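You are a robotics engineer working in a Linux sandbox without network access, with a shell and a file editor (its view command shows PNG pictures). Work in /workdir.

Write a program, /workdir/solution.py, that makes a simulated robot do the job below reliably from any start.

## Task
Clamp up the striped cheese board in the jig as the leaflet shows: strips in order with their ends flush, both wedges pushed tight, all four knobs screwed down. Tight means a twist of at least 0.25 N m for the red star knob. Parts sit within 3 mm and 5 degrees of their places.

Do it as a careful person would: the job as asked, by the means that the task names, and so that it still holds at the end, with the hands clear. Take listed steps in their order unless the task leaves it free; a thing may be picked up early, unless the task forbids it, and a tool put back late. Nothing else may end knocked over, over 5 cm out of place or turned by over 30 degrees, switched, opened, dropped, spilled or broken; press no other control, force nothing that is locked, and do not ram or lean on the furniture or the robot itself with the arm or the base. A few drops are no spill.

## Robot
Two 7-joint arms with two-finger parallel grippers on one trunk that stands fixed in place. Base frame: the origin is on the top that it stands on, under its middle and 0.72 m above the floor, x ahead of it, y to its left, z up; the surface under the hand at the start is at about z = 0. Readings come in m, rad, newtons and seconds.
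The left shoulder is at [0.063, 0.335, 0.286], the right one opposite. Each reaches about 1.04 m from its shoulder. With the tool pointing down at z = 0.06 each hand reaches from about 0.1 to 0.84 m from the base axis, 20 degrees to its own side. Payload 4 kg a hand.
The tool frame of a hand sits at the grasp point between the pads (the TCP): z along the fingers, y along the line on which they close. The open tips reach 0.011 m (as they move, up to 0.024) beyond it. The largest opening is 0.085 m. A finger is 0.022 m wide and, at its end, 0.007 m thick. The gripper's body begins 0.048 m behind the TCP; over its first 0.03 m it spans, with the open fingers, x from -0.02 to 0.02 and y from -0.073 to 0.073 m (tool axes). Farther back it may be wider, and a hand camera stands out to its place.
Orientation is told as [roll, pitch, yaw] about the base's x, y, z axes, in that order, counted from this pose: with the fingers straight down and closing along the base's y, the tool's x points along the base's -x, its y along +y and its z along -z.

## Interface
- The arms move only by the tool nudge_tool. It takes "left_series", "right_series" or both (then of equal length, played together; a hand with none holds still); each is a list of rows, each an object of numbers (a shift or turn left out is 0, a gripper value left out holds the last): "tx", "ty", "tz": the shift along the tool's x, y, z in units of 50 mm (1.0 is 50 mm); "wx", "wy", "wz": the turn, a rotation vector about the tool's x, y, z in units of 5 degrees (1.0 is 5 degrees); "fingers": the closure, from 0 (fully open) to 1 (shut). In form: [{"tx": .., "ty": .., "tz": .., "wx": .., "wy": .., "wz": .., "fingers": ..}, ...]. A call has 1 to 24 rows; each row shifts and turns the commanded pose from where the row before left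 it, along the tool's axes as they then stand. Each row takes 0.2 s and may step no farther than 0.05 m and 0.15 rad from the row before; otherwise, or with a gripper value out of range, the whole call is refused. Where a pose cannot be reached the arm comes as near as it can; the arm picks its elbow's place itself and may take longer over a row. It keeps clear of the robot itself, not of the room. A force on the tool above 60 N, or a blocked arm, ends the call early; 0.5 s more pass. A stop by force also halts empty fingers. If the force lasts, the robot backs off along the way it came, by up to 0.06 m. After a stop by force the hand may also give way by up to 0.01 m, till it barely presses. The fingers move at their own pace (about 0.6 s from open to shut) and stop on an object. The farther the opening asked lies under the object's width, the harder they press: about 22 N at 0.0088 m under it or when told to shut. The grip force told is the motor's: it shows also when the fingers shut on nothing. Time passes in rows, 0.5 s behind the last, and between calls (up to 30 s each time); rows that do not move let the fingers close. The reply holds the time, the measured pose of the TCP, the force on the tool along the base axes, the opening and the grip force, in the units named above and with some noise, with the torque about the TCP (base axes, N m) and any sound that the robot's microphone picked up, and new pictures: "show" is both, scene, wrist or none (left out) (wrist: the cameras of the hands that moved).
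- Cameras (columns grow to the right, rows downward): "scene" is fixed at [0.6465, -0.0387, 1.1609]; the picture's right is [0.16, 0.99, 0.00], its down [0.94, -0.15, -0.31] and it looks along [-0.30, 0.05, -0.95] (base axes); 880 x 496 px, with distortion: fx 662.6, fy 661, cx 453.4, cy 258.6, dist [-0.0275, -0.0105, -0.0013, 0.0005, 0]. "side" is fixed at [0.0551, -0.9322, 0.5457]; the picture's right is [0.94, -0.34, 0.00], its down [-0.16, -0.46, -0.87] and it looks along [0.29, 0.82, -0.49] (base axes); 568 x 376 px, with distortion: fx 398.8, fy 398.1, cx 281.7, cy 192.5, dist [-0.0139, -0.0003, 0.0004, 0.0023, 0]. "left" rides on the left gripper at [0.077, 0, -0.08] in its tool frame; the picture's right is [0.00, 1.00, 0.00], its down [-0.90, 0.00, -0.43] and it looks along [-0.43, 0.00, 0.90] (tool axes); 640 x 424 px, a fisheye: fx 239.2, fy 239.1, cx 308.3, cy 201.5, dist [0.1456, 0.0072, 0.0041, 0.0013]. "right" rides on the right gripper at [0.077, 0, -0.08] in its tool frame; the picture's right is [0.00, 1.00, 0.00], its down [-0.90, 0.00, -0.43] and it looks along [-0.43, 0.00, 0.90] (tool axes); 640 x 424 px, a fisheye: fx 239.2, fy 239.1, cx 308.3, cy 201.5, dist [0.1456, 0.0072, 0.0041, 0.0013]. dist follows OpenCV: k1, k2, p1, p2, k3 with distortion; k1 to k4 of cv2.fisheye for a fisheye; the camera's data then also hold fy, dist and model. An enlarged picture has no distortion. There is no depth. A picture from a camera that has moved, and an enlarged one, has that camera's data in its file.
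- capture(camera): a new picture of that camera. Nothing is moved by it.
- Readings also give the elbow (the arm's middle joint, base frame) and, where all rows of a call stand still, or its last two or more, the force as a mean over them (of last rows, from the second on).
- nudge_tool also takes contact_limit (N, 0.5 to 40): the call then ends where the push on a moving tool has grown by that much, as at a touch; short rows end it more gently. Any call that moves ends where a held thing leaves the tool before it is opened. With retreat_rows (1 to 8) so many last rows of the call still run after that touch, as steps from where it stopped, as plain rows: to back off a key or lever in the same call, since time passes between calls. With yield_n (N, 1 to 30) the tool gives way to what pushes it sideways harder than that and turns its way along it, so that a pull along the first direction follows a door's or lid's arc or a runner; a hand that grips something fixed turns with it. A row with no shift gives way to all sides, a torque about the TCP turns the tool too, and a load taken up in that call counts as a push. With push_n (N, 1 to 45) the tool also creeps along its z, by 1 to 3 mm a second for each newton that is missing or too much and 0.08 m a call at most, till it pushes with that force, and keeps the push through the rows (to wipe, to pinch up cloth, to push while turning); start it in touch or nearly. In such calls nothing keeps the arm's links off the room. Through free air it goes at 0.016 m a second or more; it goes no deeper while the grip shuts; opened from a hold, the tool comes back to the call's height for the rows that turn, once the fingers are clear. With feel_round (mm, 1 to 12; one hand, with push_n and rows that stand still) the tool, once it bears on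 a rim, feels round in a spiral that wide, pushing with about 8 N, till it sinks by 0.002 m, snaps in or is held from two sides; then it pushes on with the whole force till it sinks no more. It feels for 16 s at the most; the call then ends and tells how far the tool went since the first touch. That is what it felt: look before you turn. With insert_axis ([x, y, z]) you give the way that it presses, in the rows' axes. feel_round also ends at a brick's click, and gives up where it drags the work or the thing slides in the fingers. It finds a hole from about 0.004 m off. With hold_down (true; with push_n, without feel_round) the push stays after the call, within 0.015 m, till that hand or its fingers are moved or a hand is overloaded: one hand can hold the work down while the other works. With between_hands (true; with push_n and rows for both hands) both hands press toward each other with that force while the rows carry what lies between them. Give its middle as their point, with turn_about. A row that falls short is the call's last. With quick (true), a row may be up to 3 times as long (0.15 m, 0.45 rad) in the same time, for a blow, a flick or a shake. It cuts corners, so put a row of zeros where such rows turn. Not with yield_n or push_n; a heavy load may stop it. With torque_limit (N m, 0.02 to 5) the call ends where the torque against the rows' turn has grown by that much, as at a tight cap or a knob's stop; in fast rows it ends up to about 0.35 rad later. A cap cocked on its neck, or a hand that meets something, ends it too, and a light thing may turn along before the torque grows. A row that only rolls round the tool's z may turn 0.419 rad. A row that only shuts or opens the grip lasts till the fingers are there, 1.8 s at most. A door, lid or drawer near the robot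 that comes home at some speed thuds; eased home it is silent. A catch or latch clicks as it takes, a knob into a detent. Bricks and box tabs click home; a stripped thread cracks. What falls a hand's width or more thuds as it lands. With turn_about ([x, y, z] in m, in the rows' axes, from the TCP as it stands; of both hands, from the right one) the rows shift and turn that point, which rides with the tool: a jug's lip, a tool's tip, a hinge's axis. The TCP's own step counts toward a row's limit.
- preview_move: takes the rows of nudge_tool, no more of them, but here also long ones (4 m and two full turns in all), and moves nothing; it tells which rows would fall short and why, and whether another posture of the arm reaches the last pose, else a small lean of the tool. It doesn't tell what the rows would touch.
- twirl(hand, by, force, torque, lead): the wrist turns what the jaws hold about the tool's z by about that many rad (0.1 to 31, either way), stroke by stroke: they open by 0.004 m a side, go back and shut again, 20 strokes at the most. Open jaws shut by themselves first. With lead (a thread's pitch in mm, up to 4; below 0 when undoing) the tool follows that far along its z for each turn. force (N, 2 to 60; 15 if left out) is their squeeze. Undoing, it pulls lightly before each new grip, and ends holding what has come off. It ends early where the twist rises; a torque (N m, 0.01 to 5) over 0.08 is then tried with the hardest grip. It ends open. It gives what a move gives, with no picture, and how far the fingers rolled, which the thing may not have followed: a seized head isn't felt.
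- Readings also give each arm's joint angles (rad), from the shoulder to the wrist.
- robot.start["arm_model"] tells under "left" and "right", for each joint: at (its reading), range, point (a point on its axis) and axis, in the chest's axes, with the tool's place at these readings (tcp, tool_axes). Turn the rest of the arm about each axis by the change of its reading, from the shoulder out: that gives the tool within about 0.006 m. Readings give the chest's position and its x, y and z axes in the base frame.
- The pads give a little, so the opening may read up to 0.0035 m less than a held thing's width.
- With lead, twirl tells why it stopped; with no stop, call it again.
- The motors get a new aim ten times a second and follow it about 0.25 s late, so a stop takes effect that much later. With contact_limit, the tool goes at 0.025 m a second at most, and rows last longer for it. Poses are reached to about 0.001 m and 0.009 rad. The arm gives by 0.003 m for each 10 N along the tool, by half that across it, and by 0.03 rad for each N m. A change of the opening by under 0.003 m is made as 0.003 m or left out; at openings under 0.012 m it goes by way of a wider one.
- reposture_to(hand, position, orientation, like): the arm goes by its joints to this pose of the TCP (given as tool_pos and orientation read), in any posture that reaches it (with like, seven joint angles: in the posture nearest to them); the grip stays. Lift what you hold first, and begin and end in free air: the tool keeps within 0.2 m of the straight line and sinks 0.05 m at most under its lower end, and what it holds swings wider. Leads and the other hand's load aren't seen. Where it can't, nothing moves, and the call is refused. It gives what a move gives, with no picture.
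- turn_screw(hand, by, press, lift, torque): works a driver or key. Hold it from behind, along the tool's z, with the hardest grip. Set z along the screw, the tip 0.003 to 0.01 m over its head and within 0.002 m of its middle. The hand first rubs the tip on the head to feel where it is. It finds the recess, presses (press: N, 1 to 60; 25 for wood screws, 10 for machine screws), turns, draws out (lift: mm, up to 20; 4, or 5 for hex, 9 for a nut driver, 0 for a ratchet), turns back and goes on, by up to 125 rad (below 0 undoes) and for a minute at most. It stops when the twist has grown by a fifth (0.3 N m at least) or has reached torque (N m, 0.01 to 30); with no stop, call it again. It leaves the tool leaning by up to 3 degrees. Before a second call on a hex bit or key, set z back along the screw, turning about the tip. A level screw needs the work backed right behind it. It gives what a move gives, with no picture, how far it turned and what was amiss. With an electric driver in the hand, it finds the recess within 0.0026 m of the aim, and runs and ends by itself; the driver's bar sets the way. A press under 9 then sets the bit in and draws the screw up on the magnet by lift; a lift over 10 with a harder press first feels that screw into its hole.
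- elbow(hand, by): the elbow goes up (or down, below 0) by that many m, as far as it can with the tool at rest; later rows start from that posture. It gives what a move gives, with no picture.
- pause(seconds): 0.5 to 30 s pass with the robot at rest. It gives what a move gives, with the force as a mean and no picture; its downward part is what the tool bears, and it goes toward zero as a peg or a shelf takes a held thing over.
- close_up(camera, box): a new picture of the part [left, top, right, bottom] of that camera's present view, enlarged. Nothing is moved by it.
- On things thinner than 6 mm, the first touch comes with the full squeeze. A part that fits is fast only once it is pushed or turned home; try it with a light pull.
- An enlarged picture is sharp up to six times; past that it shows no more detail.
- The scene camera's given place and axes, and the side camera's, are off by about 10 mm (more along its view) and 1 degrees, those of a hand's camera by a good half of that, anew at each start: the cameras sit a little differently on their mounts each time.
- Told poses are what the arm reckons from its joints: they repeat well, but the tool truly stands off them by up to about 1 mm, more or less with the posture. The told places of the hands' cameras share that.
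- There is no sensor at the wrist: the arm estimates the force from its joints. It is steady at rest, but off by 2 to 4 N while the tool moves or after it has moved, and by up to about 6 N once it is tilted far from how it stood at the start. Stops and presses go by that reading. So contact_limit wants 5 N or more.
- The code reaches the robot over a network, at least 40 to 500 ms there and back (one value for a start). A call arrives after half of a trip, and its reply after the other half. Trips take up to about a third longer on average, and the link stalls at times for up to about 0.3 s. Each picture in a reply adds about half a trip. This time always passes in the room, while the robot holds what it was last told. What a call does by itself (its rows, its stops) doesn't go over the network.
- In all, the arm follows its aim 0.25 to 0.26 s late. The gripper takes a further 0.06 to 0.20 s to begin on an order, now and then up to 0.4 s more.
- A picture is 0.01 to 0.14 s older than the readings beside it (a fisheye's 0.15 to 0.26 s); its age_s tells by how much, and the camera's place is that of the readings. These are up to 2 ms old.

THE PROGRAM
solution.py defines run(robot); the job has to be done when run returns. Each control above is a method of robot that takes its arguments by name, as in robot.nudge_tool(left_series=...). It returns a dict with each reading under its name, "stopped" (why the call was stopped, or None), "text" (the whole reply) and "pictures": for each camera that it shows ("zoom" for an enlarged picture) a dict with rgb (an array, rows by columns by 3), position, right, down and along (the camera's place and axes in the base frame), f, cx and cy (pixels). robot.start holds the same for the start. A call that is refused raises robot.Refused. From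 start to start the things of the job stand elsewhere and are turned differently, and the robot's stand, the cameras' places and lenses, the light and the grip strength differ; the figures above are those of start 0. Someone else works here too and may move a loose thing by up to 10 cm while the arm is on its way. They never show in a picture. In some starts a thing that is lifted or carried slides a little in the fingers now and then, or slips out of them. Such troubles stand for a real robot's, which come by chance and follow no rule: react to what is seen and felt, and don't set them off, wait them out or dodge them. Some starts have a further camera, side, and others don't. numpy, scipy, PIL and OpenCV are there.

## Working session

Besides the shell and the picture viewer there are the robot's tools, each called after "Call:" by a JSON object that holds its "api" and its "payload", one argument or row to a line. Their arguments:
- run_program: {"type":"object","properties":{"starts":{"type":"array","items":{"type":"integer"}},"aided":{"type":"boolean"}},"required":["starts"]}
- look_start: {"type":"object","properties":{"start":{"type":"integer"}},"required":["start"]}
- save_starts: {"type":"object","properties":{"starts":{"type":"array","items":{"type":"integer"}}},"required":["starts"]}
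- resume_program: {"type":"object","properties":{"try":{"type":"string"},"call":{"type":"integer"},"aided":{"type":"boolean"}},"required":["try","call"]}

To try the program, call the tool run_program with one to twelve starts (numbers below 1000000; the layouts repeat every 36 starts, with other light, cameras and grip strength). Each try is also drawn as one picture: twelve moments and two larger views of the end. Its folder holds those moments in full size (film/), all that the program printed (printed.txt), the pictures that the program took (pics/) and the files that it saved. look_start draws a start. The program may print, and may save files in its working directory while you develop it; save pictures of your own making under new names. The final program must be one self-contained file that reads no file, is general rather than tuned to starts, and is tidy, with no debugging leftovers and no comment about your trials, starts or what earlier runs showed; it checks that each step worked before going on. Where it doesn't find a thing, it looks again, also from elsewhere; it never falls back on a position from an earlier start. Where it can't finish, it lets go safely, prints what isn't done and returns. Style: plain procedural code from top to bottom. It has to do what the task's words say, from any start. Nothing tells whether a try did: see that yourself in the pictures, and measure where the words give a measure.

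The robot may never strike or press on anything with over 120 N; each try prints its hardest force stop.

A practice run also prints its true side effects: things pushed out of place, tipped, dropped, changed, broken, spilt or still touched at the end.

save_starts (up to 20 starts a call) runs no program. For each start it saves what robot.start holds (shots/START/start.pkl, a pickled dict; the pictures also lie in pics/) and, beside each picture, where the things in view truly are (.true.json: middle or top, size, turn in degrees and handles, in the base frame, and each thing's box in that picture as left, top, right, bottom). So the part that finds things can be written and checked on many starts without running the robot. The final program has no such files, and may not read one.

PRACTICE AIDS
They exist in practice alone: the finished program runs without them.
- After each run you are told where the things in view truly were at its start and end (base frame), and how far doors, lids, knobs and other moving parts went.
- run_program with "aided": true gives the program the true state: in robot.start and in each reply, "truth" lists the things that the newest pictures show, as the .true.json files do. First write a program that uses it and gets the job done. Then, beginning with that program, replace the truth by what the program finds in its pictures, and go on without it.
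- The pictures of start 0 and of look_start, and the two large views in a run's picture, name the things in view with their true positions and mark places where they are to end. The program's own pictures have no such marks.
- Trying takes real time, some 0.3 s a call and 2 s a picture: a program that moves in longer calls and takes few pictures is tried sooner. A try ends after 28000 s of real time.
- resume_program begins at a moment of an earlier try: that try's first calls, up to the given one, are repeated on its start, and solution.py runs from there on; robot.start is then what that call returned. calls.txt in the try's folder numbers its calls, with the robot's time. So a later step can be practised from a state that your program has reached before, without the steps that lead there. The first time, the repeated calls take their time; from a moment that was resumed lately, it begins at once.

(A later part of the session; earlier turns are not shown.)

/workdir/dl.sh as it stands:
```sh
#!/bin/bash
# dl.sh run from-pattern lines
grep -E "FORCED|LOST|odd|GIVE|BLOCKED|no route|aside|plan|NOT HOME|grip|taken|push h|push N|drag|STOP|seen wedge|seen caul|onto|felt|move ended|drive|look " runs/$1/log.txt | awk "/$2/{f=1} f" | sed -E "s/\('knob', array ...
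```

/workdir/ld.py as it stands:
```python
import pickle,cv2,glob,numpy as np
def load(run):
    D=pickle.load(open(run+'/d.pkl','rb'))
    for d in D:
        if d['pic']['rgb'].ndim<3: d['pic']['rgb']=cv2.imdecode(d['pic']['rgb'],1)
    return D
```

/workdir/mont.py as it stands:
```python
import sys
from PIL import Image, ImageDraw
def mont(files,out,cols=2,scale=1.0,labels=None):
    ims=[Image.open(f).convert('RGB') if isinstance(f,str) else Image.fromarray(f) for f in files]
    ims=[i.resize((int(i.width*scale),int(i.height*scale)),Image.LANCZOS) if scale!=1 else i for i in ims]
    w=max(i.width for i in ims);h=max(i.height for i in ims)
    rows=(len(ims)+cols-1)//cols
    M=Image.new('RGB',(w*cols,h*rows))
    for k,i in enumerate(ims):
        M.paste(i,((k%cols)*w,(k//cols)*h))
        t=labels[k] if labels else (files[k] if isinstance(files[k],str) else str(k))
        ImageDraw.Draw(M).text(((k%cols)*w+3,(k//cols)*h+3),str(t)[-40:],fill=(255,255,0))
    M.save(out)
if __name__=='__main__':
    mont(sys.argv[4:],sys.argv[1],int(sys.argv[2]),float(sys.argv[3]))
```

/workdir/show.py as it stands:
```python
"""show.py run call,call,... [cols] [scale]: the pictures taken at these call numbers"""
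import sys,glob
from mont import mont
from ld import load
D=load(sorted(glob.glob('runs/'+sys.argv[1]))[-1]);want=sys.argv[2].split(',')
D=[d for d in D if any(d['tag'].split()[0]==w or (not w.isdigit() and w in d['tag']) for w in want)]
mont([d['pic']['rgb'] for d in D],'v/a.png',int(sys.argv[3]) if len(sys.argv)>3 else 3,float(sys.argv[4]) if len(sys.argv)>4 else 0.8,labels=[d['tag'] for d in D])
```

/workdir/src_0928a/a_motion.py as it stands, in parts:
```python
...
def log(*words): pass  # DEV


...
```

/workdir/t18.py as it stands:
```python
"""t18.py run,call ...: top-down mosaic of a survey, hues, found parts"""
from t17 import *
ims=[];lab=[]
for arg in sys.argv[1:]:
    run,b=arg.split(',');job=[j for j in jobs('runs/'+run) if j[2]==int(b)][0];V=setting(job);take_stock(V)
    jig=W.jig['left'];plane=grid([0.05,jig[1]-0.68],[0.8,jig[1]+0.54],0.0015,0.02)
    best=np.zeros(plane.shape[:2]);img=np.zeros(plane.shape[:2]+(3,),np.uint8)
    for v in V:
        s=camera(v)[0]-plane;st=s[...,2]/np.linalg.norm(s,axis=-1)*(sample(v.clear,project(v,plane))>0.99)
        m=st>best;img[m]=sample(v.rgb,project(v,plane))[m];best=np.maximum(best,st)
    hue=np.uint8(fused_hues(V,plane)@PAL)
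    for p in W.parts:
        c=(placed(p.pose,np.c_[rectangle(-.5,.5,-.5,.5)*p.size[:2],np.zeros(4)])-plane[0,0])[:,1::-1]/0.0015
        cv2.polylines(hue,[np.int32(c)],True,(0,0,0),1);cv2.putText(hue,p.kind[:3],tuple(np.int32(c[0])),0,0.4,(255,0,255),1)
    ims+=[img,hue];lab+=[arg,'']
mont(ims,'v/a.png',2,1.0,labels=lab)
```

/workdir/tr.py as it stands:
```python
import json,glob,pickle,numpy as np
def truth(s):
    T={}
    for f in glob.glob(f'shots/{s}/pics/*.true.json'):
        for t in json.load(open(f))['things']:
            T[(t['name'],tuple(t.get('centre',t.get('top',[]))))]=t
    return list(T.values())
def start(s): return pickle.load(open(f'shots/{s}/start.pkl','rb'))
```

View /workdir/v/a.png

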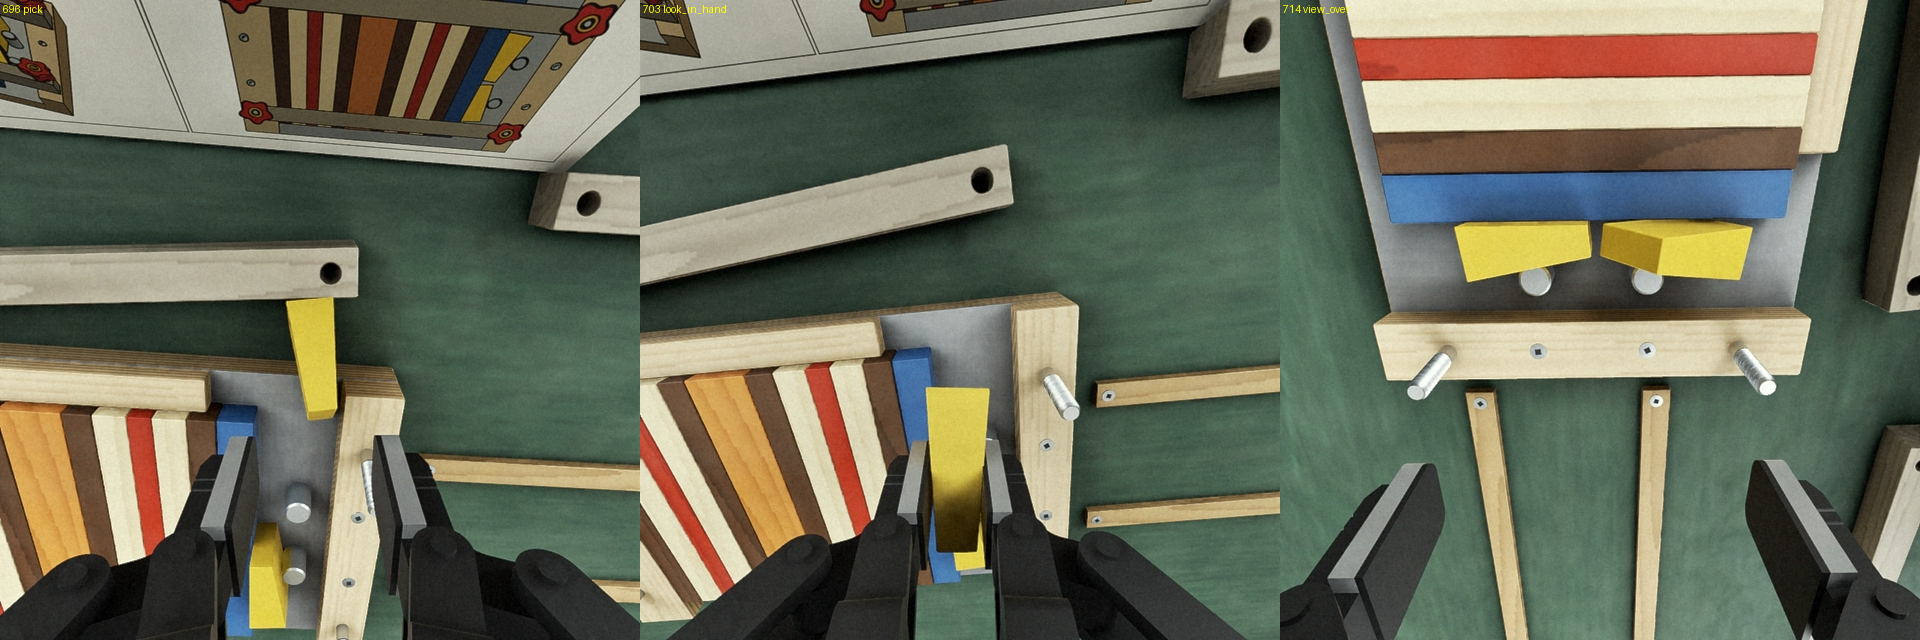

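```bash
cd /workdir; python - <<'E'
import glob,re,numpy as np
for key,pat in (('in hand wedge',r'in hand wedge \[.*?\] ([\d.]+)'),('look wedge',r'look wedge \[.*?\] 0 ([\d.]+)'),('seen wedge',r'seen wedge \[.*?\] ([\d.]+)'),('in hand knob',r'in hand knob \[.*?\] ([\d.]+)'),('in hand caul',r'in hand caul \[.*?\] ([\d.]+)'),('in hand strip',r'in hand (?:maple|walnut|padauk|cherry|bar) \[.*?\] ([\d.]+)')):
    v=[]
    for f in glob.glob('runs/03[89]_*/log.txt')+glob.glob('runs/04[0-2]_*/log.txt'):
        for l in open(f):
            m=re.search(pat,l)
            if m: v.append((float(m.group(1)),f[5:-8],l.split()[0]))
    v.sort()
    print(key,len(v),np.percentile([a[0] for a in v],[1,5,25,50,75]).round(2),v[:14])
E
./dl.sh 042_start123 "seen wedge" 90
```

```text
in hand wedge 88 [0.26 0.52 0.64 0.68 0.72] [(0.0, '039_start61', '674'), (0.3, '042_start123', '702'), (0.46, '042_start122', '703'), (0.48, '039_start61', '827'), (0.52, '039_start61', '694'), (0.52, '039_start69', '408'), (0.52, '041_start111', '632'), (0.54, '038_start53', '548'), (0.56, '038_start50', '448'), (0.59, '039_start69', '388'), (0.6, '038_start52', '403'), (0.6, '040_start117', '745'), (0.61, '039_start62', '539'), (0.62, '038_start55', '392')]
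look wedge 142 [0.4  0.52 0.66 0.74 0.79] [(0.29, '039_start61', '737'), (0.39, '042_start137', '743'), (0.42, '042_start123', '695'), (0.46, '039_start61', '816'), (0.5, '039_start61', '820'), (0.51, '039_start61', '664'), (0.51, '039_start61', '774'), (0.52, '039_start61', '771'), (0.52, '042_start122', '696'), (0.52, '042_start123', '1046'), (0.54, '039_start61', '667'), (0.55, '039_start61', '777'), (0.56, '039_start61', '687'), (0.57, '040_start117', '470')]
seen wedge 132 [0.59 0.62 0.75 0.85 1.44] [(0.53, '038_start49', '517'), (0.59, '038_start53', '576'), (0.59, '039_start64', '437'), (0.6, '039_start64', '437'), (0.6, '039_start64', '451'), (0.61, '038_start57', '456'), (0.61, '039_start64', '451'), (0.62, '038_start53', '576'), (0.62, '038_start59', '509'), (0.62, '039_start67', '461'), (0.63, '039_start67', '461'), (0.63, '039_start71', '627'), (0.64, '038_start54', '446'), (0.64, '039_start71', '627')]
in hand knob 134 [0.36 0.46 0.51 0.55 0.58] [(0.29, '040_start112', '1315'), (0.33, '042_start118', '1166'), (0.42, '038_start57', '733'), (0.42, '039_start62', '941'), (0.42, '039_start68', '475'), (0.42, '042_start122', '976'), (0.45, '038_start59', '559'), (0.46, '038_start56', '528'), (0.46, '040_start112', '1678'), (0.46, '042_start122', '1014'), (0.47, '038_start52', '483'), (0.47, '039_start71', '907'), (0.47, '042_start121', '986'), (0.47, '042_start126', '865')]
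in hand caul 76 [0.2  0.27 0.51 0.55 0.58] [(0.19, '042_start119', '831'), (0.2, '039_start64', '529'), (0.22, '040_start112', '1032'), (0.27, '039_start67', '493'), (0.27, '042_start122', '935'), (0.31, '038_start53', '660'), (0.36, '038_start50', '473'), (0.37, '039_start62', '612'), (0.4, '042_start118', '563'), (0.42, '039_start67', '511'), (0.44, '039_start67', '475'), (0.49, '042_start122', '850'), (0.5, '038_start57', '469'), (0.5, '039_start65', '460')]
in hand strip 565 [0.44 0.51 0.68 0.75 0.79] [(0.21, '039_start63', '348'), (0.31, '040_start112', '258'), (0.37, '038_start50', '349'), (0.41, '039_start64', '332'), (0.42, '039_start63', '425'), (0.44, '039_start63', '231'), (0.44, '039_start69', '309'), (0.45, '038_start53', '409'), (0.45, '042_start122', '195'), (0.46, '039_start63', '518'), (0.46, '039_start71', '156'), (0.46, '042_start122', '402'), (0.47, '039_start62', '320'), (0.47, '039_start69', '281')]
1115 2197s seen wedge [-26.3 -88.6 34.9 97.7 1.9 0.7] 1.48 True
1115 2197s seen wedge [ 27. -88.6 34.7 3041.9 1.1 -0.6] 1.52 True
1115 2197s plan right wedge [ 0.374 -0.068 0.034 3.05 -0. 0. ] hold [ 0. 0. 0.031 0. -0. 0. ] 0.0345 cost 1.07 False
1123 2214s drive 0.1 [0.0, -2.0, 2.5]
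1129 2221s seen wedge [-26.8 -88.2 34.3 93.7 0.2 -0.2] 1.49 True
1129 2221s seen wedge [ 25.4 -88.2 34.6 3054.4 1.6 0. ] 1.52 True
1132 2224s plan right caul [ 0.542 -0.33 0.012 1.547 0. -0.004] hold [-0.04 0. 0.022 0. -0. 0. ] 0.038 cost 1.09 True
1135 2231s look caul [ 0.1 -0.1 0.5 -0.4 -2.8 7.2] 0 0.78
1138 2236s grip caul 0.0 for 22.0 14.5 [ 0.054 -0.253 -0.338 -0.709 -3. 0. ]
1178 2296s odd [] LACK []
1178 2296s plan right caul [ 0.467 -0.328 0.012 1.816 0. 0. ] hold [-0.04 0. 0.022 0. -0. 0. ] 0.038 cost 1.01 True
1181 2322s look caul [-0.01 -0.178 0.3 0.464 -4.115 0.794] 0 0.78
1184 2326s grip caul 22.0 for 22.0 20.4 [-0.501 0.066 -0.138 -1.639 4. -2. ]
1188 2335s FORCED caul [ 0.057 -0.09 0.12 -2.273]
1188 2335s LOST caul [ 0.404 -0.07 0.12 -2.274 0.002 0.002]
1226 2394s odd [('caul', ([ 0.041, -0.162, 0.045, 1.264, -0.228, 0.07 ]), 1.6, 0.49)] LACK []
1226 2394s plan left caul [ 0.388 -0.142 0.045 1.262 -0.228 0.07 ] hold [-0.04 0. 0.021 0. -0. 0. ] 0.04 cost 4.08 False
1229 2430s look caul [ 0.4 -0.5 1. -0.8 1.4 -65.5] 1.5707963267948966 0.72
1232 2434s grip caul 24.1 for 24.0 20.6 [-0.465 0.176 -0.344 3.161 0. -2. ]
1240 2452s taken 0.022 [-1.3, -0.4, 3.5]
1245 2462s aside right [ 0.21 -0.014 0.037 -1.571 -0. -0. ]
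1251 2475s plan left caul [ 0.209 -0. 0.013 1.573 0. 0. ] hold [-0.04 0. 0.022 0. -0. 0. ] 0.038 cost 0.98 True
1256 2488s look caul [-0.348 0.673 -0.242 0.518 0.419 1.355] 0.0 0.79
1259 2492s grip caul 22.0 for 22.0 20.6 [ 0.261 -0.612 -0.536 2.838 -2. -3. ]
1266 2503s onto [-0.131 0.017 -0.213 0.369 1.295 2.382] [0.4, 1.8, 0.5]
1269 2506s seen caul [ 65.9 0.7 50.8 1571.5 6.2 -0. ] 1.35 True
1269 2506s plan left caul [ 0.505 0.008 0.012 1.547 0. -0.005] hold [-0.055 0. 0.022 0. -0. 0. ] 0.028999999999999998 cost 3.68 True
1272 2509s look caul [ 0.178 -0.416 1.765 0.614 4.915 4.705] 0 0.80
1275 2513s grip caul 22.0 for 22.0 20.8 [-0.129 -0.521 -0.236 0.194 -0. 0. ]
1279 2520s FORCED caul [-0.029 -0.056 0.121 1.568]
1279 2520s LOST caul [ 0.318 -0.037 0.121 -4.716 0.004 0. ]
1317 2577s odd [('caul', ([ 0.019, -0.003, 0.057, 1.572, 0.064, 0.02 ]), 0, 0.62)] LACK []
1317 2577s plan left caul [0.366 0.016 0.057 1.571 0.064 0.02 ] hold [-0.04 0. 0.022 0. -0. 0. ] 0.033 cost 1.35 True
1320 2611s look caul [ 0.1 0.3 1.4 -0.3 4.8 -19.3] 0 0.75
1323 2616s grip caul 22.0 for 22.0 20.9 [-0.358 -0.259 -0.167 3.166 -1. 2. ]
1331 2627s onto [ 0.093 -0.623 0.057 -0.403 2.151 0.675] [1.5, 1.7, -1.0]
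1334 2630s seen caul [ -68.3 -0.2 51.2 1572.3 -13.2 -0.1] 1.27 True
1348 2657s plan left knob [ 0.602 0.411 0.011 0.682 0. -0.021] hold [ 0. 0. 0.02 0.628 -0. 0. ] 0.0525 cost 0.62 True
1351 2662s look knob [-0.6 -2.3 4.3 30.9 53. 7.8] 0 0.66
1354 2667s grip knob 36.5 for 36.5 20.3 [ 0.2 -0.014 -0.388 -3.088 -1. 5. ]
1360 2677s onto [-0. 0. 7.5 -1.2 2. 2. ] [2.5, 1.1, 0.1]
1367 2698s plan left knob [ 0.493 0.253 0.011 2.37 0. -0.003] hold [ 0. 0. 0.02 1.257 -0. 0. ] 0.0525 cost 0.51 True
1370 2702s look knob [ 2.8 2. 7.7 0.6 16.3 -15. ] 0 0.61
1373 2707s grip knob 36.5 for 36.5 20.9 [-0.005 0.214 -0.289 -2.394 2. -0. ]
1376 2715s STOP nudge_tool None ['heard: thud']
1377 2716s FORCED knob [-0.066 -0.136 0.135 2.516]
1377 2716s LOST knob [ 0.282 -0.116 0.135 -3.768 -0.002 0. ]
1415 2776s odd [('knob', ([-0.184, -0.378, 0.017, 0.193, -0. , 0. ]), 1.6, 0.62)] LACK []
1415 2776s plan left knob [ 0.521 0.317 0.011 1.856 0. -0.014] hold [ 0. 0. 0.02 1.257 -0. 0. ] 0.0525 cost 0.53 True
1418 2802s look knob [ 2.2 0.1 5.7 -22.3 33.9 -52.8] 0 0.63
1421 2808s grip knob 36.5 for 36.5 20.7 [ 0.266 -0.315 -0.389 4.875 -4. -4. ]
1427 2818s onto [-0.4 -0.4 7.1 1.2 2. 2. ] [0.8, 1.8, -1.4]
1434 2841s plan left knob [ 0.215 0.421 0.011 2.276 0. -0.008] hold [-0.002 -0.006 0.022 1.257 -0.3 0. ] 0.0525 cost 1.98 False
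1437 2846s look knob [ 3.9 0.8 5.5 -5.3 19.8 -51.6] 0 0.61
1440 2850s grip knob 36.5 for 36.5 20.8 [-0.079 0.383 -0.308 2.748 2. -4. ]
1441 2852s aside left [ 0.428 0.413 0.033 -5.027 -0.3 0. ]
1447 2864s plan left knob [ 0.431 0.421 0.01 -0.004 0. 0. ] hold [ 0. 0. 0.02 2.513 -0. 0. ] 0.0525 cost 0.42 True
1450 2868s look knob [ 2.5 -2.1 5.6 -1.1 -79.9 -30.1] 0 0.61
1453 2872s grip knob 36.5 for 36.5 20.5 [ 0.743 0.177 -0.688 1.277 -2. 4. ]
1459 2883s onto [ 0.3 -0.5 7.6 1.7 0. -2. ] [2.4, 1.1, -1.6]
1466 2904s plan right knob [ 0.188 -0.358 0.017 0.192 0. 0. ] hold [-0. -0.017 0.009 -1.571 0.9 0. ] 0.0525 cost 5.92 False
1466 2904s drag None None [0.029 0. 0. ] inf
1466 2904s plan right knob [ 0.181 -0.34 0.017 0.192 0. 0. ] hold [-0. -0.021 0.009 -1.571 0.9 0. ] 0.0525 cost 6.65 False
1466 2904s drag None None [0.021 0.021 0. ] inf
1466 2904s plan right knob [ 0.163 -0.383 0.017 0.192 0. 0. ] hold [-0. -0.017 0.009 -1.571 0.9 0. ] 0.0525 cost 6.21 False
1466 2904s drag None None [-0. -0.029 0. ] inf
1466 2904s plan right knob [ 0.181 -0.375 0.017 0.192 0. 0. ] hold [-0. -0.017 0.009 -1.571 0.9 0. ] 0.0525 cost 6.05 False
1466 2904s drag None None [ 0.021 -0.021 0. ] inf
1466 2904s plan right knob [ 0.203 -0.358 0.017 0.192 0. 0. ] hold [-0. -0.017 0.009 -1.571 0.9 0. ] 0.0525 cost 5.82 False
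1466 2904s drag None None [0.044 0. 0. ] inf
1466 2904s plan right knob [ 0.192 -0.329 0.017 0.192 0. 0. ] hold [-0. -0.017 0.009 -1.571 0.9 0. ] 0.0525 cost 5.74 False
1466 2904s drag None None [0.031 0.031 0. ] inf
1466 2904s plan right knob [ 0.163 -0.398 0.017 0.192 0. 0. ] hold [-0. -0.017 0.009 -1.571 0.9 0. ] 0.0525 cost 6.27 False
1466 2904s drag None None [-0. -0.044 0. ] inf
1466 2904s plan right knob [ 0.192 -0.386 0.017 0.192 0. 0. ] hold [-0. -0.014 0.012 1.571 -0.45 0. ] 0.0525 cost 4.81 False
1466 2904s drag None None [ 0.031 -0.031 0. ] inf
1466 2904s plan right knob [ 0.223 -0.358 0.017 0.192 0. 0. ] hold [-0. -0.014 0.012 1.571 -0.45 0. ] 0.0525 cost 4.78 False
1466 2904s drag None None [0.064 0. 0. ] inf
1466 2904s plan right knob [ 0.206 -0.315 0.017 0.192 0. 0. ] hold [-0. -0.017 0.009 -1.571 0.9 0. ] 0.0525 cost 5.56 False
1466 2904s drag None None [0.045 0.045 0. ] inf
1466 2904s plan right knob [ 0.163 -0.418 0.017 0.192 0. 0. ] hold [-0. -0.014 0.012 1.571 -0.45 0. ] 0.0525 cost 4.38 False
1466 2904s drag None None [-0. -0.064 0. ] inf
1466 2904s plan right knob [ 0.206 -0.4 0.017 0.192 0. 0. ] hold [-0. -0.014 0.012 1.571 -0.45 0. ] 0.0525 cost 4.04 False
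1466 2904s drag None None [ 0.045 -0.045 0. ] inf
1504 2962s odd [('knob', ([-0.184, -0.377, 0.017, 0.106, -0. , 0. ]), 1.6, 0.6)] LACK []
1504 2962s plan right knob [ 0.188 -0.357 0.017 0.105 0. 0. ] hold [-0. -0.017 0.009 -1.571 0.9 0. ] 0.0525 cost 5.85 False
1504 2962s drag None None [0.029 0. 0. ] inf
1504 2962s plan right knob [ 0.181 -0.34 0.017 0.105 0. 0. ] hold [-0. -0.021 0.009 -1.571 0.9 0. ] 0.0525 cost 6.60 False
1504 2962s drag None None [0.021 0.021 0. ] inf
1504 2962s plan right knob [ 0.163 -0.382 0.017 0.105 0. 0. ] hold [-0. -0.017 0.009 -1.571 0.9 0. ] 0.0525 cost 6.14 False
```

```bash
cd /workdir; cat lib.py; cat ed.py; cat t27.py; cat t24.py
```

```text
import glob,re,pickle,os,time,sys
import numpy as np
np.set_printoptions(precision=3,suppress=True,linewidth=200)
for f in sorted(glob.glob('/workdir/src/[a-w]_*.py')): exec(compile(open(f).read(),f,'exec'))
from ld import load
from mont import mont
from tr import truth
def log(*a): print(*a)
def mk(D):
    V=[]
    for d in D:
        v=make_view(d['hand'],d['pic'],d['pose'],d.get('width',0.085));v.tag=d['tag'];v.pose=d['pose'];v.d=d;V.append(v)
    return V
def views_of(run,cal=True):
    D=load(run);W.mount={h:np.zeros(6) for h in OTHER}
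    if cal and os.path.exists(run+'/mount.pkl'): W.mount=pickle.load(open(run+'/mount.pkl','rb'))
    return mk(D)
def layout(run): return int(run.split('start')[-1])%36
RUNS=sorted(glob.glob('runs/011_start*'),key=layout)
def draw(view,pieces,pose,img=None,col=(255,0,255),k=1):
    img=cv2.resize(view.rgb,None,fx=k,fy=k,interpolation=cv2.INTER_CUBIC) if img is None else img
    ends=placed(pose,pieces[:,:2]);sight=camera(view)[0]-ends.mean(1)
    ok=np.sum(pieces[:,2]@frame(pose).T*sight,1)>0
    for a,b in (project(view,ends)[ok]+0.5)*k-0.5:
        if np.abs([a,b]).max()<1e4: cv2.line(img,tuple(np.int32(a*16)),tuple(np.int32(b*16)),col,1,cv2.LINE_AA,4)
    return img
def tparts(s):
    out=[]
    for t in truth(s):
        k=t['name'].split()[0] if 'strip' in t['name'] else t['name'].split()[1]
        a=np.radians(t['yaw'])+(PI/2 if t['size'][1]>t['size'][0] else 0);L,w=sorted(t['size'][:2])[::-1];h=t['size'][2]
        if t['tilt']>60: w,h=h,w
        out.append(SimpleNamespace(kind=k,pose=np.r_[t['centre'],a,0,0],size=np.array([L,w,h]),tilt=t['tilt'],on_side=t['tilt']>60,score=1))
    return out
PAL=np.array([(0,90,50),(110,110,140),(255,255,200),(200,160,200),(130,75,40),(255,0,0),(255,150,150),(255,0,255),(255,150,40),(255,255,0),(60,110,255)])
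def setup(run):
    V=views_of(run);W.white=pickle.load(open(run+'/white.pkl','rb'));W.jig=pickle.load(open(run+'/jig.pkl','rb'))
    for h in OTHER: W.white.setdefault(h,W.white['left']);W.jig.setdefault(h,W.jig['left'])
    W.foreign=np.zeros((0,3));W.laid=[];W.failed=[];W.surveys=0;W.held={h:None for h in OTHER}
    W.leaflet=fit([v for v in V if v.tag=='sv' and v.place[0]>0.4],edges(rectangle(0,0.297,-0.21,0.21),0,None,[0,2,3]),chain(W.jig["left"],np.r_[0.196,0,0,0,-np.radians(70),0]),[0.008,0.008,1e-4,0.03,0.02,1e-4])[0]
    W.furniture=furniture_points()
    return V
def compare(P,T):
    out=[];T=list(T)
    for p in P:
        if p.kind=='knob': out.append('k%.2f'%p.score+('TILT%.1f'%p.tilt if p.tilt else ''));continue
        c=[q for q in T if q.kind==p.kind and np.linalg.norm(q.pose[:2]-p.pose[:2])<0.015]
        if not c: out.append('FALSE %s %s %.2f'%(p.kind,p.pose[:4],p.score));continue
        q=c[0];T=[x for x in T if x is not q];e=p.pose-q.pose;e[3]=wrap(e[3],PI)
        if np.abs(e[:3]).max()>0.003 or abs(e[3])>0.04 or bool(p.tilt)!=(q.tilt>60): out.append('%s %s side%d/%d %.2f'%(p.kind,(e*1000).round().astype(int).tolist(),bool(p.tilt),q.tilt,p.score))
    return out,'MISS',[(q.kind,q.pose[:2]) for q in T]
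def state(run,k=-1,lo=-1,hi=1e9):
    f=sorted(glob.glob(run+'/state_*.pkl'),key=lambda f:int(f.split('_')[-1][:-4]))[k]
    vars(W).update(pickle.load(open(f,'rb')))
    vars(W).setdefault('foreign',np.zeros((0,3)));vars(W).setdefault('misses',0)
    for p in W.parts+W.laid:
        if not hasattr(p,'tilt'): p.tilt=PI/2*p.on_side
    D=[d for d in pickle.load(open(run+'/d.pkl','rb')) if lo<int(d['tag'].split()[0])<=hi]
    for d in D: d['pic']['rgb']=cv2.imdecode(d['pic']['rgb'],1)
    return mk(D)
def own_view(view):
    own=SimpleNamespace(**vars(view));pose=view.pose
    own.place,own.axes,own.known=(view.place-pose[:3])@frame(pose),frame(pose).T@view.axes,(None,None);return own
def sub(f,a,b):
    f='/workdir/src/'+f if not f.startswith('/') else f
    s=open(f).read(); assert s.count(a)==1,(f,a,s.count(a)); open(f,'w').write(s.replace(a,b))
def fn(f,name,new):
    """replace a top-level function"""
    import re
    f='/workdir/src/'+f;s=open(f).read()
    m=re.search(r'^def %s\(.*?(?=\n\n\n|\n?\Z)'%name,s,re.S|re.M);assert m,(f,name)
    open(f,'w').write(s[:m.start()]+new.strip('\n')+s[m.end():])
"""t27.py run,call ...: redo a survey, verbosely"""
from t17 import *
lib.log=lambda *a:print(*a) if a[0] in('space','  ->') else None
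for arg in sys.argv[1:]:
    run,b=arg.split(',');job=[j for j in jobs('runs/'+run) if j[2]==int(b)][0];V=setting(job)
    t=time.process_time();take_stock(V);print(arg,len(V),'%.0fs'%(time.process_time()-t),'lack',lacking(W.parts+W.laid))
    for p in W.parts:
        if p.tilt or p.pose[2]>0.02 or p.score<0.45: print('   ',p.kind,p.pose,p.tilt,'%.2f'%p.score)
from lib import *
import lib
ims=[];lab=[]
for a in sys.argv[1:]:
    run,c=a.split(',');V=state('runs/'+run);v=[v for v in V if v.tag.split()[0]==c][0]
    kind,grip,tilt=v.d['grip'];p=new_part(kind,grip,tilt);p.grip=grip;o=own_view(v)
    im=draw(o,part_edges(p),grip);ims.append(im[100:520,150:490]);lab.append(a)
mont(ims,'v/a.png',4,1.1,labels=lab)
```

```bash
cd /workdir; ./dl.sh 042_start137 "FORCED wedge" 50; echo; ./dl.sh 042_start126 "FORCED knob" 200 | grep -v "drag None" | tail -22
```

```text
539 930s FORCED wedge [ 0.037 -0.09 0.11 3.049]
539 930s LOST wedge [ 0.386 0.43 0.11 -3.234 0.002 0. ]
577 979s odd [('wedge', ([ 0.115, -0.122, 0.025, -2.942, -0. , 0.005]), -1.6, 0.44)] LACK []
577 979s plan left wedge [0.464 0.358 0.025 3.341 0. 0.005] hold [ 0. 0.009 0.011 -1.571 -0.45 0. ] 0.028 cost 8.06 False
577 979s drag left [ 0.115 -0.122 0.081 1.571 -0. 0. ] [-0. -0.044 0. ] 1.3329724103491531
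582 1022s dragged [ 116.3 -162.6 73.9 1571. -7. -5. ] [-1.4, 4.9, 9.0]
621 1080s odd [('wedge', ([ 0.118, -0.159, 0.025, -2.956, -0. , 0.002]), -1.6, 0.49)] LACK []
621 1080s plan left wedge [0.456 0.351 0.025 3.327 0. 0.002] hold [ 0. 0.009 0.011 -1.571 -0.45 0. ] 0.037000000000000005 cost 4.05 False
621 1080s drag left [ 0.118 -0.159 0.081 1.571 -0. 0. ] [-0.013 -0.013 0. ] 1.3764602026658515
626 1115s dragged [ 105.7 -169.7 76.7 1576. -10. -2. ] [-0.6, 3.0, 10.3]
665 1168s odd [('wedge', ([ 0.113, -0.162, 0.026, -2.977, 0.115, -0.003]), -1.6, 0.43)] LACK []
665 1168s plan left wedge [ 0.462 0.358 0.026 3.307 0.115 -0.003] hold [0. 0.014 0.006 1.571 0.9 0. ] 0.037000000000000005 cost 7.00 False
668 1203s look wedge [ -5.5 -9.9 -3.2 1572.3 13.8 10.6] -1.5707963267948966 0.60
668 1203s plan left wedge [0.457 0.349 0.023 4.875 0.128 0.007] hold [ 0. 0. 0.014 0. -0. 0. ] 0.048 cost 6.39 False
671 1207s look wedge [ 3.7 7.2 -0.5 1406.2 1.3 -60. ] -1.5707963267948966 0.33
671 1207s plan left wedge [ 0.46 0.356 0.022 6.268 0.13 -0.053] hold [-0. -0.009 0.011 1.571 -0.45 0. ] 0.037000000000000005 cost 4.79 False
675 1217s look wedge [ 1.5 -0.1 2.7 1705.9 -26. 44. ] -1.5707963267948966 0.35
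675 1217s plan left wedge [ 0.5 0.4 0. 8. 0.1 -0. ] hold [ 0. 0. 0.014 3.142 -0. 0. ] 0.048 cost 9.34 False
679 1227s look wedge [ -7.6 1.7 -1.3 1593.7 18.2 2.8] -1.5707963267948966 0.40
679 1227s plan left wedge [ 0.5 0.4 0. 9.6 0.1 -0. ] hold [ 0. 0.009 0.011 -1.571 -0.45 0. ] 0.037000000000000005 cost 5.37 False
683 1237s look wedge [ 8.4 -3.4 -0.5 1541.3 16.3 17.3] -1.5707963267948966 0.37
683 1237s plan left wedge [ 0.5 0.4 0. 11.1 0.1 0. ] hold [ 0. 0. 0.014 0. -0. 0. ] 0.048 cost 7.49 False
687 1247s look wedge [ -2.9 -2.5 -15.2 3063.6 -1.2 -15.3] 1.5707963267948966 0.48
687 1247s plan left wedge [ 0.5 0.4 0. 14.2 0.1 -0. ] hold [-0.003 0. 0.017 0. -0.15 0. ] 0.048 cost 8.53 False
691 1255s look wedge [ 4.3 7.1 18.8 1808.1 -40.3 17.2] -1.5707963267948966 0.50
691 1255s plan left wedge [ 0.5 0.4 0. 16. 0. 0. ] hold [0. 0.014 0.006 1.571 0.9 0. ] 0.025 cost 8.56 False
695 1264s look wedge [ 0.5 8.6 -2.4 540.9 -13.1 -4.7] -1.5707963267948966 0.25
733 1324s odd [('wedge', ([ 0.11 , -0.162, 0.025, -2.966, -0. , 0.001]), -1.6, 0.4)] LACK []
733 1324s plan left wedge [0.459 0.358 0.025 3.317 0. 0.001] hold [ 0. 0.009 0.011 -1.571 -0.45 0. ] 0.028 cost 6.82 False
736 1359s look wedge [ 3.5 -0.7 2.6 132.8 47.8 2.3] -1.5707963267948966 0.41
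736 1359s plan left wedge [0.462 0.359 0.025 3.442 0. 0.003] hold [0. 0.01 0.01 1.571 0.75 0. ] 0.025 cost 14.50 False
740 1369s look wedge [ 8.2 0.7 3. -108.6 -15.2 -5.6] -1.5707963267948966 0.41
740 1369s plan left wedge [ 0.47 0.36 0.025 3.318 -0. -0.002] hold [0.004 0. 0.013 0. 0.3 0. ] 0.043 cost 10.78 False
743 1375s look wedge [ -6. 7. -4.7 3091.6 -6.3 0.9] 0 0.39
743 1375s plan left wedge [ 0.462 0.367 0.016 6.407 -0. -0.001] hold [-0. -0.012 0.033 -1.571 0.6 0. ] 0.066 cost 5.82 False
746 1380s look wedge [ 3.7 -8.1 -5.2 3191.3 3.1 1.1] 1.5707963267948966 0.50

861 1561s grip knob 36.5 for 36.5 23.9 [-0.609 0.156 0.038 -0.978 1.479 -0.162]
867 1571s onto [-0.2 -0.2 20.8 -1.9 1. -1. ] [0.0, 0.7, 1.8]
868 1577s STOP nudge_tool stopped in row 1 (left hand): it sank and bears again, or is held from two sides; the commanded pose is now the measured one []
868 1577s move ended left stopped in row 1 (left hand): it sank and bears again, or is held from two sides; the commanded pose is now the measured one [ 0.282 -0.115 0.115 -4.258 0. 0. 
868 1577s felt [ 1.3 -4.2 13.2 -1.9 8. -2. ] [1.8, 1.4, 2.0]
869 1579s aside left [ 0.21 -0.139 0.034 -3.475 -0.011 0.003]
875 1588s plan left knob [ 0.21 -0.14 0.017 0.789 0. 0. ] hold [ 0. 0. 0.02 0. -0. 0. ] 0.0525 cost 0.57 True
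878 1593s look knob [ -6.8 -1.7 2. 140.8 48. 4.9] 0 0.63
881 1598s grip knob 36.5 for 36.5 24.3 [-0.252 0.493 -0.202 -0.31 -1.049 0. ]
887 1606s onto [ 0.3 -0.6 19.7 3.5 0. 0. ] [1.2, 1.1, 1.5]
888 1610s STOP nudge_tool stopped in row 1 (left hand): it sank and bears again, or is held from two sides; the commanded pose is now the measured one []
888 1610s move ended left stopped in row 1 (left hand): it sank and bears again, or is held from two sides; the commanded pose is now the measured one [ 0.283 -0.115 0.115 -3.807 0. 0. 
888 1610s felt [ 1.9 -2.5 11.5 3.5 5. -2. ] [1.9, 0.7, 2.9]
895 1635s plan left knob [ 0.537 0.244 0.013 -3.142 0. 0. ] hold [-0. -0.011 0.016 1.571 -0.3 0. ] 0.0525 cost 4.05 False
898 1638s look knob [-2. 1. 0. 0. 0. 0.] 0.9 0.66
901 1643s grip knob 36.5 for 36.5 24.8 [-0.2 -0.267 0.32 -3.204 0. 4. ]
902 1645s aside left [ 0.506 0.297 0.029 -2.356 0.6 -0. ]
946 1712s odd [] LACK ['knob']
946 1712s plan left knob [ 0.51 0.301 0.011 0.245 0. -0.011] hold [ 0. 0. 0.02 0.628 -0. 0. ] 0.0525 cost 0.50 True
949 1748s look knob [ -1.3 -2.2 3.5 -8.4 28. -16.7] 0 0.66
952 1752s grip knob 36.5 for 36.5 24.4 [ 0.311 0.019 -0.189 -1.155 2. 0. ]
958 1760s onto [-0.2 -1.1 8.5 -1.2 2. 2. ] [0.3, 0.2, 1.2]
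```

```bash
cd /workdir; ./dl.sh 042_start126 "FORCED knob" 200 | grep -v "drag None" | head -40; grep "odd" runs/042_start126/log.txt | tail -3 | cut -c1-200; python show.py 042_start137 668,671,683,736 4 0.75
```

```text
577 958s FORCED knob [ 0.067 0.136 0.121 -3.138]
577 958s LOST knob [ 0.415 0.156 0.121 -3.136 -0.002 0. ]
615 1013s odd [] LACK []
615 1013s plan left knob [ 0.414 0.157 0.077 1.253 0. -0.006] hold [ 0. 0. 0.02 0. -0. 0. ] 0.0525 cost 2.40 True
618 1049s look knob [ -0.7 -1.4 4.4 -13.8 -10.3 -9.7] 0 0.62
621 1054s grip knob 36.5 for 36.5 25.1 [ 0.414 -0.028 0.413 -3.859 3. -2. ]
622 1055s STOP nudge_tool stopped in row 3 (left hand): the held thing left the tool; the commanded pose is now the measured one []
622 1055s move ended left stopped in row 3 (left hand): the held thing left the tool; the commanded pose is now the measured one [ 0.413 0.153 0.187 -5.017 0. 0. ] [ 0.412 0.153 0.161 -
622 1055s LOST knob [ 0.412 0.153 0.161 -5.018 -0.002 0. ]
660 1109s odd [('knob', ([ 0.067, 0.136, 0.087, 0.515, -0. , 0. ]), 3.1, 0.51)] LACK []
660 1109s plan left knob [0.415 0.157 0.087 0.517 0. 0. ] hold [-0.008 0. 0.018 0. -0.45 0. ] 0.0525 cost 5.95 False
664 1147s look knob [ -3. -1.5 -5.1 -367. 29. -17.8] 0 0.67
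664 1147s plan left knob [ 0.409 0.154 0.087 0.155 0. -0.018] hold [ 0. 0. 0.02 1.257 -0. 0. ] 0.0525 cost 2.62 True
667 1151s look knob [ 5.6 1.9 -5.3 -3.4 -25.3 16.7] 0 0.60
670 1156s grip knob 36.5 for 36.5 25.1 [-0.104 -0.045 -0.287 3.32 -0. -0. ]
673 1159s STOP nudge_tool None ['heard: thud']
674 1160s FORCED knob [0.066 0.135 0.157 1.919]
674 1160s LOST knob [ 0.414 0.155 0.157 -4.362 0. -0.004]
712 1219s odd [('knob', ([ 0.188, 0.224, 0.013, 3.14 , -0. , 0. ]), 0.9, 0.56)] LACK []
712 1219s plan left knob [ 0.505 0.361 0.011 -0.389 0. -0.031] hold [ 0. 0. 0.02 1.257 -0. 0. ] 0.0525 cost 0.47 True
715 1246s look knob [ -1. -1. 3.3 -12.9 3.2 -1.6] 0 0.63
718 1251s grip knob 36.5 for 36.5 25.2 [-0.176 -0.357 0.111 2.372 4. 0. ]
724 1259s onto [-0.1 -0.1 7.3 -1.2 0. -2. ] [2.4, -0.1, 0.9]
731 1280s plan left knob [ 0.623 0.36 0.011 -0.428 0. -0.009] hold [ 0. 0. 0.02 1.257 -0. 0. ] 0.0525 cost 0.63 True
734 1286s look knob [ -2.3 -1.8 6.2 9.6 25.8 -42.5] 0 0.65
737 1290s grip knob 36.5 for 36.5 24.9 [ 0.331 -0.095 0.011 -3.975 -4. 0. ]
740 1298s STOP nudge_tool None ['heard: thud']
741 1300s FORCED knob [0.04 0.056 0.135 1.829]
741 1300s LOST knob [ 0.388 0.076 0.135 -4.452 0. 0.004]
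779 1356s odd [('knob', ([ 0.189, 0.225, 0.013, 3.14 , -0. , 0. ]), 0.9, 0.56)] LACK ['knob']
817 1436s odd [('knob', ([ 0.188, 0.225, 0.013, 3.14 , -0. , 0. ]), 0.9, 0.59)] LACK ['knob']
855 1522s odd [('knob', ([ 0.189, 0.224, 0.013, 3.14 , -0. , 0. ]), 0.9, 0.57)] LACK ['knob']
855 1522s plan left knob [ 0.483 0.231 0.011 2.086 0. -0.014] hold [ 0. 0. 0.02 1.885 -0. 0. ] 0.0525 cost 0.45 True
858 1555s look knob [ 2.8 3.2 8.7 9.6 -11.4 -5. ] 0 0.62
861 1561s grip knob 36.5 for 36.5 23.9 [-0.609 0.156 0.038 -0.978 1.479 -0.162]
867 1571s onto [-0.2 -0.2 20.8 -1.9 1. -1. ] [0.0, 0.7, 1.8]
868 1577s STOP nudge_tool stopped in row 1 (left hand): it sank and bears again, or is held from two sides; the commanded pose is now the measured one []
868 1577s move ended left stopped in row 1 (left hand): it sank and bears again, or is held from two sides; the commanded pose is now the measured one [ 0.282 -0.115 0.115 -4.258 0. 0. 
868 1577s felt [ 1.3 -4.2 13.2 -1.9 8. -2. ] [1.8, 1.4, 2.0]
869 1579s aside left [ 0.21 -0.139 0.034 -3.475 -0.011 0.003]
817 1436s odd [('knob', array([ 0.188,  0.225,  0.013,  3.14 , -0.   ,  0.   ]), 0.9, 0.59)] LACK ['knob']
855 1522s odd [('knob', array([ 0.189,  0.224,  0.013,  3.14 , -0.   ,  0.   ]), 0.9, 0.57)] LACK ['knob']
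946 1712s odd [] LACK ['knob']
```

View /workdir/v/a.png

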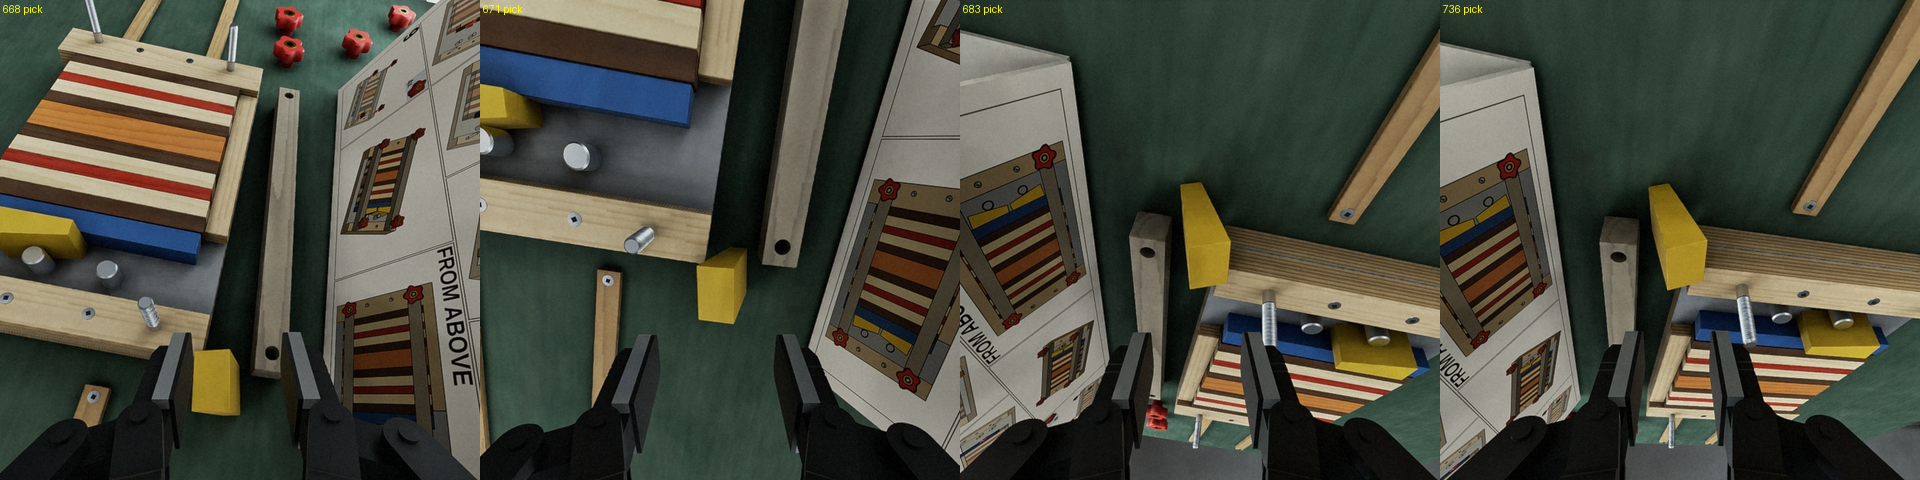

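```bash
cd /workdir; python - <<'E'
from ld import load
D=load('runs/042_start126')
print([d['tag'] for d in D if 840<int(d['tag'].split()[0])<970 and 'above' not in d['tag']])
E
python show.py 042_start126 858,865,878,885 4 0.75
```

```text
['858 pick', '865 look_in_hand', '878 pick', '885 look_in_hand', '898 pick', '949 pick', '956 look_in_hand']
```

View /workdir/v/a.png

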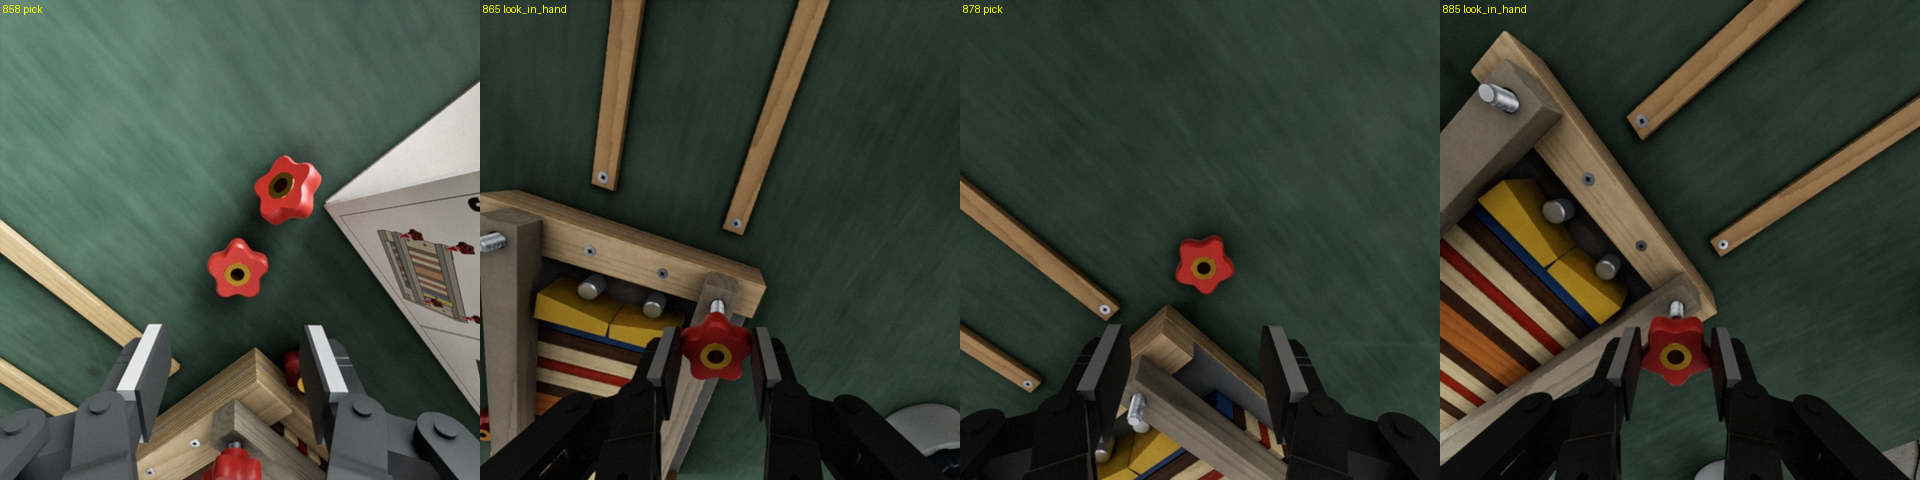

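```bash
cd /workdir; grep -E "^(865|867|868|885|887|888|956|958) " runs/042_start126/log.txt | cut -c1-170; grep -E "seen caul|onto|push" runs/042_start126/log.txt | tail -12 | cut -c1-150; grep -h "onto" runs/03[89]_*/log.txt | awk '{print $0}' | sed -E 's/\[ */[/; s/  +/ /g' | awk '{gsub(/\[/,""); print int($6+0.5)}' | sort -n | uniq -c | tr '\n' ';'; python t18.py 042_start126,779
```

```text
865 1568s in hand knob [  -0.2    0.2   -2.9 -138.1   -7.5   -9. ] 0.47 [  3.7  -0.3  -7.8 -39.5 -50.1  -7.4] 0.57
865 1568s jig in view [-0.322  0.348 -0.037 -0.191 -0.004 -0.   ] 0.37
867 1571s onto [-0.2 -0.2 20.8 -1.9  1.  -1. ] [0.0, 0.7, 1.8]
868 1577s STOP nudge_tool stopped in row 1 (left hand): it sank and bears again, or is held from two sides; the commanded pose is now the measured one []
868 1577s move ended left stopped in row 1 (left hand): it sank and bears again, or is held from two sides; the commanded pose is now the measured one [ 0.282 -0.115  0.1
868 1577s felt [ 1.3 -4.2 13.2 -1.9  8.  -2. ] [1.8, 1.4, 2.0]
885 1604s in hand knob [ 0.3 -0.2 -3.3 38.6 12.1 -3.9] 0.56 [ 2.3 -0.1 -5.6  3.3  9.4  2.5] 0.65
885 1604s jig in view [ 0.29   0.75  -0.587 -0.18  -0.024 -0.001] 0.57
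887 1606s onto [ 0.3 -0.6 19.7  3.5  0.   0. ] [1.2, 1.1, 1.5]
888 1610s STOP nudge_tool stopped in row 1 (left hand): it sank and bears again, or is held from two sides; the commanded pose is now the measured one []
888 1610s move ended left stopped in row 1 (left hand): it sank and bears again, or is held from two sides; the commanded pose is now the measured one [ 0.283 -0.115  0.1
888 1610s felt [ 1.9 -2.5 11.5  3.5  5.  -2. ] [1.9, 0.7, 2.9]
956 1757s in hand knob [-0.3  0.1  1.6 -4.8 11.3 -3.8] 0.54 [-1.3  0.5  2.3 21.5 53.  -1.9] 0.57
956 1757s jig in view [ 0.037  0.309  0.013 -0.589  0.005 -0.015] 0.58
958 1760s onto [-0.2 -1.1  8.5 -1.2  2.   2. ] [0.3, 0.2, 1.2]
456 763s push left [-0.099 -0.06   0.056  3.142  0.    -0.12 ] cost 4.16
461 772s pushed 7.7 of 7.8 [0.5, 0.7, 2.4] True
480 798s push right [-0.    -0.105  0.032  1.571 -0.     0.   ] cost 1.98
485 808s pushed 16.0 of 14.5 [-0.6, -3.6, 0.7] True
546 904s onto [-0.529  0.081  0.498 -1.317  3.559 -1.138] [-1.6, -0.8, 1.1]
549 906s seen caul [  66.2    0.7   48.9 1572.7    7.6   -0.1] 1.31 True
564 937s onto [-0.144 -0.379 -0.004 -1.078 -1.505 -0.001] [2.5, 0.6, 0.8]
567 939s seen caul [ -65.6   -0.5   48.9 1568.6    0.4    0. ] 1.29 True
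724 1259s onto [-0.1 -0.1  7.3 -1.2  0.  -2. ] [2.4, -0.1, 0.9]
867 1571s onto [-0.2 -0.2 20.8 -1.9  1.  -1. ] [0.0, 0.7, 1.8]
887 1606s onto [ 0.3 -0.6 19.7  3.5  0.   0. ] [1.2, 1.1, 1.5]
958 1760s onto [-0.2 -1.1  8.5 -1.2  2.   2. ] [0.3, 0.2, 1.2]
     36 0;      3 1;      9 7;     51 8;     16 9;      2 11;      1 14;      4 15;      2 16;      2 18;      1 19;      1 20;      1 21;      2 23;      1 24;      1 28;      1 37;
```

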